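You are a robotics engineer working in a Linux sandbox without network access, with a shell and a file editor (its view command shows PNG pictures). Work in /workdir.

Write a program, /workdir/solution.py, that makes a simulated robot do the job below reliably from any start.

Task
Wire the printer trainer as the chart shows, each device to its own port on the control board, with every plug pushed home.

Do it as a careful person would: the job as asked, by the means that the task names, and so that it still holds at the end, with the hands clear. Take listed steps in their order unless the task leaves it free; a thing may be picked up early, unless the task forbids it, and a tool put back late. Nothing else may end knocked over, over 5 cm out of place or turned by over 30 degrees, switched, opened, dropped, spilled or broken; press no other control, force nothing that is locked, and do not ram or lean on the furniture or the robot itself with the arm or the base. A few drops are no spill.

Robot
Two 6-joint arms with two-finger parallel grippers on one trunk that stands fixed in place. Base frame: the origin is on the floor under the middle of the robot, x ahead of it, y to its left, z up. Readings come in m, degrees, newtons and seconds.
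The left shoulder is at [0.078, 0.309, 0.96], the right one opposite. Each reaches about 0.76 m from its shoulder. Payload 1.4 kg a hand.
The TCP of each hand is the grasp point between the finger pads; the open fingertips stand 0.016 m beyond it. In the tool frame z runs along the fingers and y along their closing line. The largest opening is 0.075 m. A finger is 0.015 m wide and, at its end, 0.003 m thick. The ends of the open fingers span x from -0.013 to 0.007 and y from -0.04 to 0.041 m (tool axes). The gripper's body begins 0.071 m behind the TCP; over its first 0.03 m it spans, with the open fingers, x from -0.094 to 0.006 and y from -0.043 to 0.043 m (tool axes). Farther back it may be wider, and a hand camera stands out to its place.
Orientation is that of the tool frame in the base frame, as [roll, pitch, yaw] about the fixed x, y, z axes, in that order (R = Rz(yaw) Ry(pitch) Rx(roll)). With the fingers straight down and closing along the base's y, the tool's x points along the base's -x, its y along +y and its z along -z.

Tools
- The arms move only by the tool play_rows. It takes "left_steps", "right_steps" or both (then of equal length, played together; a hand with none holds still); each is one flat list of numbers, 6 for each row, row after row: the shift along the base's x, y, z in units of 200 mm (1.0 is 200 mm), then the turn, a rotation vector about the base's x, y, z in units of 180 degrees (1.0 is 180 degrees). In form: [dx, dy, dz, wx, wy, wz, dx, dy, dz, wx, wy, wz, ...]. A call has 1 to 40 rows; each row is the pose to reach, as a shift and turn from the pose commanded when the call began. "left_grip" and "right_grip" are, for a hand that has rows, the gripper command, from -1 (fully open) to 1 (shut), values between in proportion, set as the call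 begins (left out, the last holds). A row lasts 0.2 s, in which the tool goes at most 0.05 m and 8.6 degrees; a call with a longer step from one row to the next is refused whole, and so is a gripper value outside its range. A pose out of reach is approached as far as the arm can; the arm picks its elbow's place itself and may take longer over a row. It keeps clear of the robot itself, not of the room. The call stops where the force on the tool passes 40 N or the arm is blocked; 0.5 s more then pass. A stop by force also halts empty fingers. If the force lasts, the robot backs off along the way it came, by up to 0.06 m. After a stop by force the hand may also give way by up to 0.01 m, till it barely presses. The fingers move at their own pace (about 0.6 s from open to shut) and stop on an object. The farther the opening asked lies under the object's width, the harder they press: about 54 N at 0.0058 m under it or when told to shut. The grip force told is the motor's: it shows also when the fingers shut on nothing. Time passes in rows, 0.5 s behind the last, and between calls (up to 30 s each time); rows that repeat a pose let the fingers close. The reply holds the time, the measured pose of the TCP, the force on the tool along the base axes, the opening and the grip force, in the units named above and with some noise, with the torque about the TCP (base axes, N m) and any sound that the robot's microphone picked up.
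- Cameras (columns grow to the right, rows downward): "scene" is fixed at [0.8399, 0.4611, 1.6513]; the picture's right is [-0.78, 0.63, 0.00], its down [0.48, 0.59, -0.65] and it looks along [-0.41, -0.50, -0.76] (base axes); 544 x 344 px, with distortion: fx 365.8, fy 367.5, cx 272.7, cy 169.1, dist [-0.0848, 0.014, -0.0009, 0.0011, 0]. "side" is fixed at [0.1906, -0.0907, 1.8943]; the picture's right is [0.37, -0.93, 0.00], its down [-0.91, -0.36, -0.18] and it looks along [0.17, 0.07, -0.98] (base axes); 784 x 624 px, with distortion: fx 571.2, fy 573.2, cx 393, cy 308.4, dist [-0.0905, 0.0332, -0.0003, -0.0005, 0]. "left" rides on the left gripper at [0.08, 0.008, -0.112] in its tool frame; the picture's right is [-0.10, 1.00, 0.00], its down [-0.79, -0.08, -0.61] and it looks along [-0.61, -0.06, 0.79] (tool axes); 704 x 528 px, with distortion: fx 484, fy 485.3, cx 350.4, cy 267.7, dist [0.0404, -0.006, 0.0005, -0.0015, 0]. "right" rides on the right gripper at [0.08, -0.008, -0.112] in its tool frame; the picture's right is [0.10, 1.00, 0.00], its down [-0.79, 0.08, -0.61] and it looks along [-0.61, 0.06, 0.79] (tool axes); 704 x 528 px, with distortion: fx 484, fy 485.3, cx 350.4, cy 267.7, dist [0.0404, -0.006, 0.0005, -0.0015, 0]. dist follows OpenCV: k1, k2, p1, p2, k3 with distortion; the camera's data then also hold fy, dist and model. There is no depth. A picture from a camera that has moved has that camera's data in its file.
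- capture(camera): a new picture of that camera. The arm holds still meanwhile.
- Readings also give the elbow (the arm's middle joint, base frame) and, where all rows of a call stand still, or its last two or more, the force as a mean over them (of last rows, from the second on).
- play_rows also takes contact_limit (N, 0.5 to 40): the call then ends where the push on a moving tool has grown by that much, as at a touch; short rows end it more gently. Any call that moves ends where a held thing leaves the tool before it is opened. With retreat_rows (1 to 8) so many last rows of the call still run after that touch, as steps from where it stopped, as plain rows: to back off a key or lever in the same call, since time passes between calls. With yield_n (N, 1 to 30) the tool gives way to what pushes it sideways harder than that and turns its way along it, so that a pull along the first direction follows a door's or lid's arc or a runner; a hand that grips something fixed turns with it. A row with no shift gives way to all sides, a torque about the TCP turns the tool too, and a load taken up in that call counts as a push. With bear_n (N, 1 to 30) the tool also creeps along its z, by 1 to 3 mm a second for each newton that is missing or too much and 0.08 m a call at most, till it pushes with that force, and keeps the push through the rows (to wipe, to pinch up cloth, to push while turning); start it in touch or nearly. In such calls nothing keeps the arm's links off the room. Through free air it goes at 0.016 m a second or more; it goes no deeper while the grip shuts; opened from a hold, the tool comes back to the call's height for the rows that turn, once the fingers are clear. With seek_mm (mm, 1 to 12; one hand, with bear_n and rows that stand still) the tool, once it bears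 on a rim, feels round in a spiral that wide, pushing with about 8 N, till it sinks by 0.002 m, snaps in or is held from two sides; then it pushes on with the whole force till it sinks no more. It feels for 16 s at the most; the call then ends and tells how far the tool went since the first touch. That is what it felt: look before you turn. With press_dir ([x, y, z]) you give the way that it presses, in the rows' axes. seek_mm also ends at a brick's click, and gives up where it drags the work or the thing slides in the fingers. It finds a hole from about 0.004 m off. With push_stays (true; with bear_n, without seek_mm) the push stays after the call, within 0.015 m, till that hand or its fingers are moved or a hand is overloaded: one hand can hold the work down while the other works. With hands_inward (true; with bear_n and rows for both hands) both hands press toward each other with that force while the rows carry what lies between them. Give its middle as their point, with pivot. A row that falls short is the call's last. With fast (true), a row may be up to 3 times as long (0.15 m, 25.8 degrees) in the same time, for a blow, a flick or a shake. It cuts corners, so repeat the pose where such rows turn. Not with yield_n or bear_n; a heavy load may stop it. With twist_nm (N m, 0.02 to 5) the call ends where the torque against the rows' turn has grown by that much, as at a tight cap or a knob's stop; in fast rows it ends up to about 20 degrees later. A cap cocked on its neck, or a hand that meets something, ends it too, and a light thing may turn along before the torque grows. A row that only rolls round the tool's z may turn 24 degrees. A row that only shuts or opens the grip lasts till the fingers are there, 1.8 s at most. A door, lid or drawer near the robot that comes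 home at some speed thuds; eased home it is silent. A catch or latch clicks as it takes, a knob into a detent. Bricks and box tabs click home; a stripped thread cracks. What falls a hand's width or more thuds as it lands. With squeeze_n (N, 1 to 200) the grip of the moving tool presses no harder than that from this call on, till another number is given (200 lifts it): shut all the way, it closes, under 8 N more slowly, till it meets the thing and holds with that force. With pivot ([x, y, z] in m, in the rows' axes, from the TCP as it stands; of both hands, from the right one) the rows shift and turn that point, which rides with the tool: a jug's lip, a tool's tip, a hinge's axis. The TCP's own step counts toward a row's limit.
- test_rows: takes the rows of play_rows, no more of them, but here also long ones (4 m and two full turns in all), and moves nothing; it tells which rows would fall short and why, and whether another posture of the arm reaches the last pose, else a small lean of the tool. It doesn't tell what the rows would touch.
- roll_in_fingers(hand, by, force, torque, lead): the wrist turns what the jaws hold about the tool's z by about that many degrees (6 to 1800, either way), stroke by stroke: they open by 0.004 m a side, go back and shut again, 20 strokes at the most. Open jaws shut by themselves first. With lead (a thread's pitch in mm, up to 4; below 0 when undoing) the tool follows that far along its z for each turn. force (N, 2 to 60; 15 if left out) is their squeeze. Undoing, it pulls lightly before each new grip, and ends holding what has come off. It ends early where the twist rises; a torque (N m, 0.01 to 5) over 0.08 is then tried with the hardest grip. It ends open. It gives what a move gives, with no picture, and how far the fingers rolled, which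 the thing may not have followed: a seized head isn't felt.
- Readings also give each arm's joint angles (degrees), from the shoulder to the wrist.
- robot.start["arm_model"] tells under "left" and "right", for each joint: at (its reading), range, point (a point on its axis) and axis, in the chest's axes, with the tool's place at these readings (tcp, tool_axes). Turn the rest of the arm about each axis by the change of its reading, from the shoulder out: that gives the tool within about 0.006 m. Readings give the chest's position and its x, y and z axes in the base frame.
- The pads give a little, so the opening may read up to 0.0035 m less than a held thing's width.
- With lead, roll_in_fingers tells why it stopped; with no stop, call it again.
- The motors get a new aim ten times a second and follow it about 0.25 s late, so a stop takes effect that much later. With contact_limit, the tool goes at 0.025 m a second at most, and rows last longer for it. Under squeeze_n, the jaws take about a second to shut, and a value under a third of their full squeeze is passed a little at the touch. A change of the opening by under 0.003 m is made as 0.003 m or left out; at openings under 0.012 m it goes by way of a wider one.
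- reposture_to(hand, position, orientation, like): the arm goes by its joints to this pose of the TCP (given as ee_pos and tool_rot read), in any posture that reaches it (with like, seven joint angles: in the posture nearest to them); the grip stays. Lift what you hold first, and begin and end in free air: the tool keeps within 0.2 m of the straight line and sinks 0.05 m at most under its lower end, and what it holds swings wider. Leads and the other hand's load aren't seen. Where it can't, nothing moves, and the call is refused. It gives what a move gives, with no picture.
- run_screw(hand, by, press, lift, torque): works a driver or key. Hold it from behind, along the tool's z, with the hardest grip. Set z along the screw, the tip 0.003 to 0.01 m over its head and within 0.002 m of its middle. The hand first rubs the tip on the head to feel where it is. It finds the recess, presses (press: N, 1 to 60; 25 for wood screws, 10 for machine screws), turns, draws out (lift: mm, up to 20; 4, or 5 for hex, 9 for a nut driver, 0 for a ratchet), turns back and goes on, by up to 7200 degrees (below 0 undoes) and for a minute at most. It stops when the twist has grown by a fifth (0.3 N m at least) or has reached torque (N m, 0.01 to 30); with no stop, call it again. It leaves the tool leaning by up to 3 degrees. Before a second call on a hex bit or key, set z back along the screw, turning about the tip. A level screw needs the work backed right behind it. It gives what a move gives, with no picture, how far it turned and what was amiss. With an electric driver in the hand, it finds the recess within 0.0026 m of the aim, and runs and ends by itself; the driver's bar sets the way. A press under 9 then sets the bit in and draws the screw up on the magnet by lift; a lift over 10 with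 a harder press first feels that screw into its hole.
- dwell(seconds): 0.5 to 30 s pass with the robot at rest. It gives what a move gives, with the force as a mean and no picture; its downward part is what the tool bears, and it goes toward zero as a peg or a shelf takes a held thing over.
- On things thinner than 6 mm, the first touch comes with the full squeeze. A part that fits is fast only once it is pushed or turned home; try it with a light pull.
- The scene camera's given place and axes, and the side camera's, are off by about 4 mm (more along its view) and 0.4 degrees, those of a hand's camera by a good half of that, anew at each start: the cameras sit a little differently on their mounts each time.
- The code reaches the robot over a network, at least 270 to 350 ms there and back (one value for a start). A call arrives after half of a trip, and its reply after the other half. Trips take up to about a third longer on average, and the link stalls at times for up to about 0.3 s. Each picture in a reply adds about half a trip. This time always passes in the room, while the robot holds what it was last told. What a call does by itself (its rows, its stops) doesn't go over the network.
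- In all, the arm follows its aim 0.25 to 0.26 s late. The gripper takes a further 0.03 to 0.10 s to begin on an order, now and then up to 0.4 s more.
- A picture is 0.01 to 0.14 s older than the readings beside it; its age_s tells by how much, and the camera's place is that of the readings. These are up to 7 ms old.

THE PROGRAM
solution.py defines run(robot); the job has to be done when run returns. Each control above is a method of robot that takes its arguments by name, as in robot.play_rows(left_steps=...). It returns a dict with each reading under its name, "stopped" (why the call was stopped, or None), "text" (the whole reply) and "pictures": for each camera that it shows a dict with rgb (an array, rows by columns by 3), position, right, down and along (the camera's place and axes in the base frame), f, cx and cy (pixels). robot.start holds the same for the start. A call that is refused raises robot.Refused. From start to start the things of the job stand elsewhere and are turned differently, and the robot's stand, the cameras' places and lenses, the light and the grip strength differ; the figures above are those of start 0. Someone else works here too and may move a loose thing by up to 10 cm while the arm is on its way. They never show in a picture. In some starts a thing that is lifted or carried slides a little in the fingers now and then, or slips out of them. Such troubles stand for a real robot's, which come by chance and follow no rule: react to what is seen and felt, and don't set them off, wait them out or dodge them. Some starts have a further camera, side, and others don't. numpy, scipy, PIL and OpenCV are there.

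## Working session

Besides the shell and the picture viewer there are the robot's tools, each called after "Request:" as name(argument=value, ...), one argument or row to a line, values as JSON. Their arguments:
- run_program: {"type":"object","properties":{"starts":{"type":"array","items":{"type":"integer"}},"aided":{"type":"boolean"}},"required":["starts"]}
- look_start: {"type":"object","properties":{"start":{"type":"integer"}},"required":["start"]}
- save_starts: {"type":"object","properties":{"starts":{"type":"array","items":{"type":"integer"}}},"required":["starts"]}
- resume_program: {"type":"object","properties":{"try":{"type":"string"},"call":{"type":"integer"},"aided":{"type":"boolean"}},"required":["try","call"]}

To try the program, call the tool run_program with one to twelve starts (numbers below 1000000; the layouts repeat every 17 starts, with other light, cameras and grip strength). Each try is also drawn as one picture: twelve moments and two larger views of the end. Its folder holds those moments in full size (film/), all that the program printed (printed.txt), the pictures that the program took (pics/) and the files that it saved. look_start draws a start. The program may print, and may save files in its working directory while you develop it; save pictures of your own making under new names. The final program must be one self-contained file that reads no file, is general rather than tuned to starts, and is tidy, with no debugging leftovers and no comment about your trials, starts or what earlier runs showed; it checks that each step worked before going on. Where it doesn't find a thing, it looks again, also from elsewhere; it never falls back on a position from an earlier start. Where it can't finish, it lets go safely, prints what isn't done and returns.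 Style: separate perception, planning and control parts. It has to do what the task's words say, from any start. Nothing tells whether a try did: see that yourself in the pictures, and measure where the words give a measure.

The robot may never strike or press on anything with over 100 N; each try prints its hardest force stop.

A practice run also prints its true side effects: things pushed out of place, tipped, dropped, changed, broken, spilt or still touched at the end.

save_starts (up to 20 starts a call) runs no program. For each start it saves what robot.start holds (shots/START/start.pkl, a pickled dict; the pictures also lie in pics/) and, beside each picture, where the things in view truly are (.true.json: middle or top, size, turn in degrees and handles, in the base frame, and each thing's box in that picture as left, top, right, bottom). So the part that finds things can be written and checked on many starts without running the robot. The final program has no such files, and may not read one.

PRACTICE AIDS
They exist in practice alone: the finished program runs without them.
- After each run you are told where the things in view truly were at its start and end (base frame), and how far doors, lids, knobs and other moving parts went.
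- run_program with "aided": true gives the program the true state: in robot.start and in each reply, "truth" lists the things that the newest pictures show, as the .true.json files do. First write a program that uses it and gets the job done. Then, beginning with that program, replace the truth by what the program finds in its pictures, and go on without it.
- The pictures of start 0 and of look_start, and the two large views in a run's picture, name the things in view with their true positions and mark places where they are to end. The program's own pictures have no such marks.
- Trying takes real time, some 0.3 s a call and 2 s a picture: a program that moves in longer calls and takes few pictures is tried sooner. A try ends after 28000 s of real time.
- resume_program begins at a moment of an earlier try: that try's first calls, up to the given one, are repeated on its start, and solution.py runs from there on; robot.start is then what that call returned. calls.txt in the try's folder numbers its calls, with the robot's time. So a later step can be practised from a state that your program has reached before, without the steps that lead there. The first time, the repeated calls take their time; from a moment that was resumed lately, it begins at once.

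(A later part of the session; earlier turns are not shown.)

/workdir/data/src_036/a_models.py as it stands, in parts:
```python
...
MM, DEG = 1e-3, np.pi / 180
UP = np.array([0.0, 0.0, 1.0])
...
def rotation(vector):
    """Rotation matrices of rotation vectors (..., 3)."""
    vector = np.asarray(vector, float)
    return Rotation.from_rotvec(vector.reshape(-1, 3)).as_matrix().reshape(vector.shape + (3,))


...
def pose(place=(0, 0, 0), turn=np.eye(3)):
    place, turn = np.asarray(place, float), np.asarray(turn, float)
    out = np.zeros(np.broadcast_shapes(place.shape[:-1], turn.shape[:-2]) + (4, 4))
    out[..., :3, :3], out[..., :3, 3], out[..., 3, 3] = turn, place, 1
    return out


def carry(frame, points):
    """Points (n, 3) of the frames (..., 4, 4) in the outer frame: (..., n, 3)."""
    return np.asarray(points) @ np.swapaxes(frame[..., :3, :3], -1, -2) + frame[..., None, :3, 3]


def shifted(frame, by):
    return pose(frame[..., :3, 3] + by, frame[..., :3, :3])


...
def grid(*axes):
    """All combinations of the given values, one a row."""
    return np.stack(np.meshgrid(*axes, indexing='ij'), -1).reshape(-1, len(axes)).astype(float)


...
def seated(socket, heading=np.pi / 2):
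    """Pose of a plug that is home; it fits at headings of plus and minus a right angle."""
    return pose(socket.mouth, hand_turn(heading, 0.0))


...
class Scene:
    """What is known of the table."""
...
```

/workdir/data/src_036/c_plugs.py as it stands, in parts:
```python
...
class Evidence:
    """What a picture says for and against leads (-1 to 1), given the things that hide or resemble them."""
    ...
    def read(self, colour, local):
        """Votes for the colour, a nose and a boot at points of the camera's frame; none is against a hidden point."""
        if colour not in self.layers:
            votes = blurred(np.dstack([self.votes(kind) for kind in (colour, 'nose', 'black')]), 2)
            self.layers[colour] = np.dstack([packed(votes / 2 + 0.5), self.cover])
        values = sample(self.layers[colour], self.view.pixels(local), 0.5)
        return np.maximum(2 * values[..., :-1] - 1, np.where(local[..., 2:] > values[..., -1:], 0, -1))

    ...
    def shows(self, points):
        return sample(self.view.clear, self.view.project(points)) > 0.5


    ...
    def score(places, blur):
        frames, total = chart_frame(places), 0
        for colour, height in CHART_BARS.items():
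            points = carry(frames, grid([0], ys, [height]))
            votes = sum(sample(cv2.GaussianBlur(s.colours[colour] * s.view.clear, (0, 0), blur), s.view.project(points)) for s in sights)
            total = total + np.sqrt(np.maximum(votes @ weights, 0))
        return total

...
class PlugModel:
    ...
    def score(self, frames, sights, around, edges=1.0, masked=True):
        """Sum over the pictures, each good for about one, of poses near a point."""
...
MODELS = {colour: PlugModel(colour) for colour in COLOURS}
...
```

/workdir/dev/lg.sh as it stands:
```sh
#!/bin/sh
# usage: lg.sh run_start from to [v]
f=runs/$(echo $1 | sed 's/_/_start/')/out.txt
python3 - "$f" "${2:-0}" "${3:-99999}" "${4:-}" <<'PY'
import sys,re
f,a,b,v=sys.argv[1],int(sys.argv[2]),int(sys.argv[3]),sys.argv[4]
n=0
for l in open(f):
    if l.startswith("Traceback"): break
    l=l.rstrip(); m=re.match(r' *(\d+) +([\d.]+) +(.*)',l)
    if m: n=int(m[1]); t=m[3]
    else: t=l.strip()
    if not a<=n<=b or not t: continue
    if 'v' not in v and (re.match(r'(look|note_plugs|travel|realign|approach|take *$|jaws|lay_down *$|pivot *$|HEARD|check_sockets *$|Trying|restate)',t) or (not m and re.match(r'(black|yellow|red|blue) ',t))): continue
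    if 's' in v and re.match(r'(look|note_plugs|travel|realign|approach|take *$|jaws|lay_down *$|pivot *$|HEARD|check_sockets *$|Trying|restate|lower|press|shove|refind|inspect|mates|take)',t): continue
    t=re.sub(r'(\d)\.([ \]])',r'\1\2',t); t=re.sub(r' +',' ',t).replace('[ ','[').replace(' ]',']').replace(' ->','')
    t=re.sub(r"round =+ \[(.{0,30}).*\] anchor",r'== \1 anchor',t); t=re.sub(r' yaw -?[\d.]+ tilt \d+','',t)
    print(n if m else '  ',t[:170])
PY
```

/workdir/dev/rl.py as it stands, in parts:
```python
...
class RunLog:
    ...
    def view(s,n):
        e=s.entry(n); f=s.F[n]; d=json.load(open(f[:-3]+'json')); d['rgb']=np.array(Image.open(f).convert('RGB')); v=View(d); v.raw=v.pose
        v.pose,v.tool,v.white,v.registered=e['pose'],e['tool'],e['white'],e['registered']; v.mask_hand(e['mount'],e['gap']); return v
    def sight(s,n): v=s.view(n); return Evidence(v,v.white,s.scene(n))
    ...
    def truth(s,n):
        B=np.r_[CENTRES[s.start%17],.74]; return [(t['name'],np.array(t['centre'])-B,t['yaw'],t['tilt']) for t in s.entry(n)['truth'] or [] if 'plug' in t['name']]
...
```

```bash
cd /workdir; sed -n 34,108p src/c_plugs.py; sed -n 156,277p src/c_plugs.py
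```

```text
class Evidence:
    """What a picture says for and against leads (-1 to 1), given the things that hide or resemble them."""

    def __init__(self, view, white, scene):
        self.view, self.white, self.eye = view, white, view.pose[:3, 3]
        self.colours = colour_maps(view, white)
        shading = blurred(view.rgb, 0.7) / white.astype(np.float32)
        self.shading, self.shade = packed(shading / 1.5), packed(np.sqrt(blurred(shading.max(-1), 1.2)) / 1.5)
        self.cover = packed(np.ones(view.clear.shape))  # distance of the nearest standing thing
        beyond, on_plate = self.grounds(scene)
        self.alike = {colour: beyond.copy() for colour in COLOURS} | {'nose': beyond | on_plate}
        for solid, colour in scene.solids()[2:]:
            depths = (solid - self.eye) @ view.pose[:3, 2]
            if depths.min() > 0.01:
                mask = view.outline([solid], margin=3)
                self.cover[mask] = np.minimum(self.cover[mask], packed(depths.mean()))
                self.alike[colour or 'nose'] |= mask
        self.layers = {}

    def grounds(self, scene):
        """Masks of the pixels that show the chart or something off the table, and of those on the plate."""
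        rows, columns = np.mgrid[2:self.cover.shape[0]:4, 2:self.cover.shape[1]:4]
        pixels = np.c_[columns.ravel(), rows.ravel()]

        def on(box, margin=0.0):
            return within(self.view.at_height(pixels, box[1, 2]), box, margin)

        beyond = ~on(TABLE, 3 * MM)
        if scene.chart is not None:
            eye, rays = carry(inv(scene.chart), [self.eye])[0], self.view.rays(pixels) @ scene.chart[:3, :3]
            reach = -eye[0] / rays[:, 0]
            hits = eye[1:] + reach[:, None] * rays[:, 1:] - [0, CHART_SIZE[1] / 2]
            beyond |= (reach > 0) & (abs(hits) < CHART_SIZE / 2 + 5 * MM).all(1)
        return [cv2.resize(mask.reshape(rows.shape).astype(np.uint8), self.cover.shape[::-1]) > 0
                for mask in (beyond, on(PLATE) & ~on(BOARD))]

    def without(self, plugs):
        """The evidence that is left when these plugs are accounted for."""
        rest = copy.copy(self)
        solids = [np.r_[plug.solid(), carry(plug.frame, corners(*BOOT_BOX))] for plug in plugs if self.shows(plug.middle())]
        taken = self.view.outline(solids, margin=2)
        rest.alike, rest.layers = {colour: mask | taken for colour, mask in self.alike.items()}, {}
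        return rest

    def votes(self, colour):
        return np.minimum(self.colours[colour] / np.float32(127) - 1, 1 - np.float32(0.85) * self.alike[colour]) * self.view.clear

    def clutter(self):
        """Where any lead shows, with a rim round it."""
        if 'clutter' not in self.layers:
            votes = np.max([self.votes(colour) for colour in COLOURS], 0)
            self.layers['clutter'] = cv2.dilate(packed(ramp(votes, 0.2, 0.8)), np.ones((7, 7), np.uint8))
        return self.layers['clutter']

    def steps(self, colour):
        """The shading, with how far an edge at each pixel counts for a plug of the colour."""
        if ('steps', colour) not in self.layers:
            self.layers['steps', colour] = np.dstack([self.shading, packed(self.view.clear * (1 - 0.6 * self.alike[colour]))])
        return self.layers['steps', colour]

    def read(self, colour, local):
        """Votes for the colour, a nose and a boot at points of the camera's frame; none is against a hidden point."""
        if colour not in self.layers:
            votes = blurred(np.dstack([self.votes(kind) for kind in (colour, 'nose', 'black')]), 2)
            self.layers[colour] = np.dstack([packed(votes / 2 + 0.5), self.cover])
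        values = sample(self.layers[colour], self.view.pixels(local), 0.5)
        return np.maximum(2 * values[..., :-1] - 1, np.where(local[..., 2:] > values[..., -1:], 0, -1))

    def local(self, points):
        return (points - self.eye) @ self.view.pose[:3, :3]

    def shows(self, points):
        return sample(self.view.clear, self.view.project(points)) > 0.5


class Block:
    """A rounded box with sample points on the three faces and nine edges that show from its upper corner."""
    CORNERS = np.array([[1, 1], [1, -1], [-1, 1]])  # the inner edge and the two of the outline

    def __init__(self, box, radius, count, hiders):
        self.middle, self.half, self.radius = box.mean(0), (box[1] - box[0]) / 2, radius
        self.hiders = [hider.astype(np.float32) for hider in hiders]
        cells = (np.arange(count) * 2 + 1) / count - 1
        self.faces = np.concatenate([np.roll(grid([1], cells, cells), a, 1) for a in range(3)]) * self.half
        self.areas = 4 * self.half.prod() / self.half / count ** 2
        edges = np.array([[np.roll(grid(np.linspace(-0.8, 0.8, 5), [i], [j]), a, 1) for i, j in self.CORNERS] for a in range(3)])
        self.edges = edges * (self.half - radius)
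        self.borders = (edges == 1).all(2)

    def turned(self, points, eyes):
        """The points mirrored to the side of each eye, and which of them nothing hides."""
        points = (self.middle + np.sign(eyes - self.middle)[:, None] * points).astype(np.float32)
        return points, ~np.any([blocked(points, eyes, hider) for hider in self.hiders], 0)

    def patches(self, eyes):
        """Points on the faces, with the area that each stands for as seen from the eye."""
        points, shown = self.turned(self.faces, eyes)
        sight = eyes - self.middle
        slant = np.maximum(abs(sight) - self.half, 0) / norm(sight, axis=1, keepdims=True)
        return points, shown * np.repeat(slant * self.areas, len(self.faces) // 3, 1)

    def outlines(self, eyes):
        """Points on the edges (eyes, direction, corner, along, 3), and which of them show."""
        sight = abs(eyes - self.middle)
        bulge = np.zeros((len(eyes), 3, 3, 1, 3))
        for a in range(3):
            others = [(a + 1) % 3, (a + 2) % 3]
            bulge[:, a, :, 0][..., others] = unit(sight[:, others[::-1]])[:, None] * self.CORNERS
            bulge[:, a, 0, 0, others] = np.sqrt(0.5)
        points, shown = self.turned((self.edges + self.radius * bulge).reshape(len(eyes), -1, 3), eyes)
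        facing = ((sight > self.half)[:, None, None] & self.borders).any(-1)
        return points.reshape(-1, 3, 3, 5, 3), shown.reshape(-1, 3, 3, 5) & facing[..., None]


class PlugModel:
    """Scores poses of a plug against pictures."""
    TRAIL = (np.outer([22, 25.5, 30, 36], [0, 0, -1]) * MM).astype(np.float32)  # boot and first stretch of cable
    TRAIL_AREAS = np.array([35, 30, 30, 20]) * MM ** 2
    FULL_AREA, FULL_LENGTH = 450 * MM ** 2, 100 * MM

    def __init__(self, colour):
        self.colour = colour
        body, nose = body_box(colour), nose_box(colour)
        self.body, self.nose = Block(body, 1.1 * MM, 4, [nose, BOOT_BOX]), Block(nose, 0.5 * MM, 3, [body])
        self.corners = np.r_[corners(*body), corners(*nose)]

    def areas(self, sight, local, eyes, distance):
        """Votes of the faces less their unevenness, weighted by the room that they take up in the picture."""
        total = 0
        for kind, block in enumerate((self.body, self.nose)):
            points, areas = block.patches(eyes)
            points = carry(local, points)
            shade = 1.5 * sample(sight.shade, sight.view.pixels(points)).reshape(len(eyes), 3, -1)
            weights = areas.reshape(shade.shape) + 1e-12
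            uneven = abs(shade - np.average(shade, 2, weights)[..., None]).reshape(areas.shape)
            total = total + ((sight.read(self.colour, points)[..., kind] - ramp(uneven, 0.01, 0.1)) * areas).sum(1)
        trail = np.broadcast_to(self.TRAIL, (len(eyes), 4, 3))
        areas = self.TRAIL_AREAS * ~blocked(trail, eyes, self.nose.hiders[0]) * norm(unit(eyes)[:, :2], axis=1)[:, None]
        total = total + (sight.read(self.colour, carry(local, trail))[..., ::2].max(-1) * areas).sum(1)
        return total * (distance / norm(eyes - self.body.middle, axis=1)) ** 2 / self.FULL_AREA

    def edges(self, sight, local, eyes, masked):
        """Steps of brightness or colour across the edges."""
        total = 0
        for block in (self.body, self.nose):
            points, shown = block.outlines(eyes)
            if block is self.nose:
                shown &= points[..., 2] > 0.9 * MM
            pixels = sight.view.pixels(carry(local, points.reshape(len(eyes), -1, 3))).reshape(-1, 3, 3, 5, 2)
            along = pixels[..., -1, :] - pixels[..., 0, :]
            across = unit(along)[..., None, ::-1] * np.float32([1, -1])
            one, other = (sample(sight.steps(self.colour), pixels + side * across) for side in (1, -1))
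            step = norm(((one - other)[..., :3] * shown[..., None]).sum(-2), axis=-1) / np.maximum(shown.sum(-1), 1)
            weight = (shown * np.minimum(one[..., 3], other[..., 3]) if masked else shown).mean(-1)
            # An inner edge that falls together with the outline must not count twice.
            apart = abs(((pixels[:, :, 1:, 2] - pixels[:, :, :1, 2]) * across[:, :, :1, 0]).sum(-1))
            weight[:, :, 0] *= ramp(np.where(weight[:, :, 1:] > 0, apart, 9).min(-1), 2, 5)
            length = norm(along, axis=-1) * norm(eyes, axis=1)[:, None, None] / sight.view.lens[0, 0] / 0.7
            total = total + (np.log1p(75 * step) / 3.3 * weight * length).sum((1, 2))
        return total / self.FULL_LENGTH

    def score(self, frames, sights, around, edges=1.0, masked=True):
        """Sum over the pictures, each good for about one, of poses near a point."""
        total = 0
        for sight in sights:
            local = (inv(sight.view.pose) @ frames).astype(np.float32)
            eyes = -(local[:, None, :3, 3] @ local[:, :3, :3])[:, 0]
            total = total + self.areas(sight, local, eyes, norm(sight.eye - around))
            if edges:
                total = total + edges * self.edges(sight, local, eyes, masked)
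        return total / (1 + edges)


MODELS = {colour: PlugModel(colour) for colour in COLOURS}
PLUG_TURNS = np.concatenate([plug_turn(*grid(np.arange(count) / count * 2 * np.pi, [dip * DEG], np.arange(4) * np.pi / 4).T)
                             for dip, count in ((-65, 6), (-40, 12), (-18, 16), (0, 20), (18, 16), (40, 12), (62, 8), (85, 3))])


def resting(frames, model, relief):
    """Log prior of poses: a plug does not sink into things, and mostly lies flat on them."""
    heights = relief.clearance(carry(frames, model.corners))
    lowest, second_face = heights.min(1), np.sort(heights[:, :8], 1)[:, 3]
    return (-0.3 * ramp(-lowest, 0.5 * MM, 8 * MM) - 0.1 * ramp(lowest, 0.5 * MM, 6 * MM)
            - 0.05 * ramp(lowest, 0, 40 * MM) - 0.1 * ramp(second_face, 1 * MM, 6 * MM))


def refine_plug(colour, frame, sights, relief, spread=(2 * MM, 9 * DEG), rounds=8):
    """The plug that fits best near a pose."""
    model, back = MODELS[colour], pose([0, 0, BODY_LENGTH / 2])
    middle = frame @ inv(back)

    def score(steps):
        frames = nudged(middle, steps) @ back
        return model.score(frames, sights, middle[:3, 3]) + resting(frames, model, relief)

    step, value = climb(score, np.repeat(spread, 3), rounds, 120)
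    return Plug(colour, nudged(middle, step) @ back, value)
```

```bash
cd /workdir; sed -n 109,123p src/c_plugs.py; sed -n '/^def seated(/,/^def /p' src/a_models.py | head -8; cat > dev/t42.py <<'EOF'
import sys; a=sys.argv[1:]; sys.argv=['x']
exec(open('/workdir/dev/rl.py').read())
# per-picture score tables for seated plugs over (dz, tilts)
DZ=np.arange(-3,8.1,.5); TX=np.arange(-6,6.1,3); TY=np.arange(-9,9.1,3); G=grid(DZ,TX,TY); out=[]
for name in a[1:]:
    R=RunLog(name)
    for e in R.L:
        if not any(k in e['stack'] for k in ('search','check_sockets','locate_chart')) or not e['registered'] or e['n']<100: continue
        v=None; eye=e['pose'][:3,3]
        for i,s in enumerate(Scene().sockets):
            p=s.mouth+9.5*MM*UP; loc=carry(inv(e['pose']),[p])[0]
            if not e['filled'][i] or norm(loc)>.3 or loc[2]<.05 or abs(loc[0]/loc[2])>.68 or abs(loc[1]/loc[2])>.5: continue
            if v is None: v=R.view(e['n']); sight=Evidence(v,v.white,Scene())
            if not sight.shows(np.array([p,p+10*MM*UP,p-10*MM*UP])).all(): continue
            base=seated(s); F=shifted(pose(s.mouth,rotation(np.c_[G[:,1:],0*G[:,0]]*DEG))@pose(-s.mouth)@base,np.outer(G[:,0],UP)*MM)
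            sc=[MODELS[s.colour].score(F,[sight],p,edges=k) for k in (0,1)]
            c=[c-p for _,c,y,t in R.truth(e['n'])]; c=[x for x in c if norm(x)<.012]
            out.append(dict(run=name,n=e['n'],i=i,eye=eye-p,area=sc[0].astype(np.float32),edge=(2*sc[1]-sc[0]).astype(np.float32),true=c[0] if c else None,stack=e['stack']))
    print(name,len(out),flush=True)
pickle.dump(out,open(a[0],'wb'))
EOF
(python3 dev/t42.py data/seat_a.pkl 036_42 036_35 036_34 > /tmp/a.txt 2>&1 &); python3 dev/t42.py data/seat_b.pkl 036_38 036_40 036_46; cat /tmp/a.txt
```

```text
def climb(score, spread, rounds=10, count=160, start=None):
    """The step that scores best, found by drawing ever closer round the best of random steps."""
    generator = np.random.default_rng(0)
    best = middle = np.zeros(len(spread)) if start is None else start
    scatter = np.diag(np.square(spread))
    for _ in range(rounds):
        steps = np.r_[[best, middle], generator.multivariate_normal(middle, scatter, count, method='cholesky')]
        scores = score(steps)
        elite = steps[np.argsort(-scores)[:count // 8]]
        scatter = 0.25 * scatter + 0.75 * (elite - middle).T @ (elite - middle) / len(elite)
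        best, middle = elite[0], elite.mean(0)
    return best, scores.max()


# ---------------------------------------------------------------------------------------- chart
def seated(socket, heading=np.pi / 2):
    """Pose of a plug that is home; it fits at headings of plus and minus a right angle."""
    return pose(socket.mouth, hand_turn(heading, 0.0))


# ---------------------------------------------------------------------------------------- chart
# The chart is a tent card.  Its frame lies in the middle of its lower edge: y to the left, z up the face.

036_38 214
036_40 389
036_46 544
036_42 152
036_35 256
036_34 378
```

```bash
cd /workdir; cat > dev/t43.py <<'EOF'
import pickle,numpy as np,itertools
from numpy.linalg import norm
np.set_printoptions(precision=2,suppress=True,linewidth=200)
D=pickle.load(open('data/seat_a.pkl','rb'))+pickle.load(open('data/seat_b.pkl','rb'))
DZ=np.arange(-3,8.1,.5); TX=np.arange(-6,6.1,3); TY=np.arange(-9,9.1,3); G=np.array(list(itertools.product(DZ,TX,TY)))
prior=-.004*((G[:,1]/3)**2+(G[:,2]/4)**2)
for d in D: d['el']=np.degrees(np.arccos(d['eye'][2]/norm(d['eye']))); d['bad']=d['run']=='036_42' and d['i']==5; d['mid']=d['run']=='036_35' and d['i']==4
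for wa,we in ((1,0),(.5,.5),(.2,.8),(0,1)):
    print('weights',wa,we)
    for lo,hi in ((0,20),(20,35),(35,50),(50,80)):
        z=[G[(wa*d['area']+we*d['edge']+prior).argmax(),0] for d in D if lo<=d['el']<hi and not d['bad'] and not d['mid']]
        print('  ',lo,len(z),np.percentile(z,[2,10,25,50,75,90,95,98]),'bad',[float(G[(wa*d['area']+we*d['edge']+prior).argmax(),0]) for d in D if lo<=d['el']<hi and d['bad']],'mid',[float(G[(wa*d['area']+we*d['edge']+prior).argmax(),0]) for d in D if lo<=d['el']<hi and d['mid']])
# joint over 3 random views
rng=np.random.default_rng(0)
for k in (2,3,5):
  for wa,we in ((.5,.5),(.2,.8)):
    Z=[];B=[]
    for key,g in itertools.groupby(sorted(D,key=lambda d:(d['run'],d['i'])),key=lambda d:(d['run'],d['i'])):
        g=[d for d in g if d['el']>25]
        for _ in range(20 if len(g)>=k else 0):
            s=sum(wa*g[j]['area']+we*g[j]['edge'] for j in rng.choice(len(g),k,replace=False))+prior*k
            (B if g[0]['bad'] else Z if not g[0]['mid'] else []).append(G[s.argmax(),0])
    print(k,wa,len(Z),np.percentile(Z,[2,10,50,90,95,98,99.5]),'bad',np.unique(B,return_counts=True))
EOF
python3 dev/t43.py
```

```text
weights 1 0
   0 162 [-3.  -1.5  1.   3.   5.5  7.5  8.   8. ] bad [4.0] mid [6.0]
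   20 321 [-1.5  0.   1.   2.   3.   4.5  5.   6. ] bad [6.5, 2.5, 5.5] mid [6.5, 6.0]
   35 396 [-1.5  -0.5   0.    1.    2.    3.    4.    5.05] bad [2.0] mid [3.0, 2.0, 3.5]
   50 28 [-1.23 -1.   -0.5   0.5   1.5   2.    2.    2.23] bad [] mid [1.0, 0.5, 1.0, 5.0]
weights 0.5 0.5
   0 162 [-3.   -2.5  -1.5   0.    2.    3.95  5.47  6.5 ] bad [0.0] mid [-3.0]
   20 321 [-2.  -1.   0.   1.   1.5  2.5  3.   3.5] bad [3.5, 2.5, 7.0] mid [3.0, 4.5]
   35 396 [-1.5 -0.5  0.   0.5  1.   2.   2.5  3. ] bad [2.0] mid [2.5, 2.0, 3.0]
   50 28 [-1.23 -0.65 -0.5   0.25  1.    1.5   1.82  2.  ] bad [] mid [1.5, 1.5, 2.0, 4.5]
weights 0.2 0.8
   0 162 [-3.   -3.   -2.   -0.5   0.5   2.45  3.5   5.  ] bad [0.0] mid [-3.0]
   20 321 [-2.5 -1.5 -0.5  0.5  1.   2.   2.5  3.5] bad [3.0, 1.0, 7.0] mid [2.5, 0.5]
   35 396 [-2.   -1.   -0.5   0.    1.    1.5   2.    2.55] bad [2.5] mid [1.5, 1.5, 3.0]
   50 28 [-0.73 -0.5   0.    0.5   1.    1.5   1.5   1.73] bad [] mid [2.0, 2.0, 2.0, 4.5]
weights 0 1
   0 162 [-3.   -3.   -2.   -0.5   0.5   2.    3.    5.28] bad [0.0] mid [-0.5]
   20 321 [-3.  -1.5 -1.   0.   1.   1.5  2.   3.3] bad [3.0, 1.0, 7.0] mid [2.5, 0.5]
   35 396 [-2.  -1.  -0.5  0.   0.5  1.5  2.   2.5] bad [2.5] mid [1.5, 1.0, 2.5]
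   50 28 [-1.   -0.5   0.    0.5   1.    1.5   1.5   1.73] bad [] mid [2.0, 2.0, 3.5, 4.5]
2 0.5 1440 [-1.5  -0.5   0.    1.5   1.5   2.11  3.  ] bad (array([], dtype=float64), array([], dtype=int64))
2 0.2 1440 [-2.  -1.   0.   1.   1.5  2.   2.5] bad (array([], dtype=float64), array([], dtype=int64))
3 0.5 1320 [-1.  -0.5  0.   1.   1.5  2.   2.5] bad (array([], dtype=float64), array([], dtype=int64))
3 0.2 1320 [-1.  -0.5  0.   1.   1.5  2.   2. ] bad (array([], dtype=float64), array([], dtype=int64))
5 0.5 1080 [-1.  -0.5  0.   1.   1.5  1.5  2. ] bad (array([], dtype=float64), array([], dtype=int64))
5 0.2 1080 [-1.  -0.5  0.   1.   1.5  1.5  2. ] bad (array([], dtype=float64), array([], dtype=int64))
```

```bash
cd /workdir; sh dev/lg.sh 036_40 1005 1054 | cut -c1-150; grep -h -B3 -A1 ">>" runs/036_start*/out.txt | grep -E ">>|!!" | sed 's/^ *[0-9]* *[0-9.]* *//' | sort | uniq -c | sort -rn | cut -c1-150
```

```text
1012 lower off [-2.2 -0.3 -1] F [0.2 -0.8 2]
1016 inspect hold [4.6 -1.2 10.8] 49.1 q41.86 tip [-58.7 -94.2 59.2] gap 12.4 [no truth]
1016 take gap 12.4
1016 unplug True
1020 shove 0.0 off [-4 -0.1 17.4] [90 -20 3] F [-1.3 -0.8 16.4]
1020 sink 24 True
1022 inspect hold [2.8 -1.1 14.3] 42.6 G q37.50 tip [-24.4 -73 12.9] gap 12.4 [no truth]
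1022 gauge hold [2.8 -1.1 14.3] 42.6 G
1026 inspect hold [2.7 -0.9 14] 43.8 G q46.15 tip [-31.2 -209.6 6.9] gap 12.0 [no truth]
1027 shove 3.0 off [-2.5 3.7 -0.5] [-90 -1 -0] F [5.3 -2.5 2.4]
1028 feel -3.8 wall [-28 -200 6] -90
1030 shove 2.2 off [1 0.3 -0.5] [-90 -2 0] F [0.1 -2.5 -2.9]
1031 shove 2.2 off [1.9 -1.6 -0.5] [-90 1 1] F [-3 -1.7 0.2]
1031 swivel goal 21 hold [0.6 -0.9 16.5] 28.8
1034 inspect hold [-0.7 -1 15.6] 29.1 q43.61 tip [-27.8 -211.3 17.5] gap 12.6 [no truth]
   >> stopped in row 2 (right hand): the force on the tool passed its limit at 41 N (the readings are from after the stop); the commanded pose is now 
1038 !! shove the right arm was stopped
1041 shove 0.0 off [-0.6 -0.4 4.5] [-40 26 -0] F [-1.4 0.8 3.1]
1041 sink 11 False
1047 lay_down blue [-16 -257 22] [140 35 0] q0.00/ [no truth]
1054 check_sockets port X:0.79* X MOTOR:0.64* port Y:0.51* Y MOTOR:0.68* port Z:0.68* Z MOTOR:0.61* port E:0.8* EXTRUDER:0.3* port STOP:-0.33 END STOP
1054 == 'port STOP' anchor END STOP
     12 !! press the right arm was stopped
      7 >> stopped in row 4 (right hand): the arm was blocked; the commanded pose is now the measured one []
      3 >> stopped in row 3 (right hand): the force on the tool passed its limit at 40 N (the readings are from after the stop); the commanded pose is
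      3 !! shove the right arm was stopped
      2 >> stopped in row 4 (right hand): the force on the tool passed its limit at 40 N (the readings are from after the stop); the commanded pose is
      2 >> stopped in row 3 (right hand): the arm was blocked; the commanded pose is now the measured one []
      2 !! shove the left arm was stopped
      1 >> stopped in row 8 (right hand): the held thing left the tool; the commanded pose is now the measured one []
      1 >> stopped in row 8 (right hand): the force on the tool passed its limit at 40 N (the readings are from after the stop); the commanded pose is
      1 >> stopped in row 8 (left hand): the held thing left the tool; the commanded pose is now the measured one []
      1 >> stopped in row 7 (right hand): the held thing left the tool; the commanded pose is now the measured one []
      1 >> stopped in row 5 (right hand): the force on the tool passed its limit at 58 N (the readings are from after the stop); the commanded pose is
      1 >> stopped in row 4 (right hand): the arm was blocked; the commanded pose is now the measured one ["row 3 (row 3: the arm would meet the robot
      1 >> stopped in row 4 (left hand): the force on the tool passed its limit at 40 N (the readings are from after the stop); the commanded pose is 
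      1 >> stopped in row 3 (right hand): the held thing left the tool; the commanded pose is now the measured one []
      1 >> stopped in row 3 (left hand): the force on the tool passed its limit at 40 N (the readings are from after the stop); the commanded pose is 
      1 >> stopped in row 2 (right hand): the force on the tool passed its limit at 41 N (the readings are from after the stop); the commanded pose is
      1 >> stopped in row 12 (right hand): the force on the tool passed its limit at 42 N (the readings are from after the stop); the commanded pose i
      1 >> None ['row 1 (row 1: joint 4 at its end (1 is at the shoulder); short by 0.009 m and 2.0 degrees)']
      1 >> None ["row 3 (row 3: the arm would meet the robot's body; short by 0.022 m and 4.0 degrees)"]
      1 >> None ["row 2 (row 2: the arm would meet the robot's body; short by 0.004 m and 1.0 degrees)"]
      1 !! jaws the right arm was stopped
```

```bash
cd /workdir; python3 dev/rl.py 4 0.62 036_40 $(python3 -c "
import pickle; L=pickle.load(open('runs/036_start40/log.pkl','rb')); print(*[e['n'] for e in L if 1008<e['n']<1052][:8])") 036_36 $(python3 -c "
import pickle; L=pickle.load(open('runs/036_start36/log.pkl','rb')); print(*[e['n'] for e in L if 1292<e['n']<1330][:4])")
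```

```text
(no output)
```

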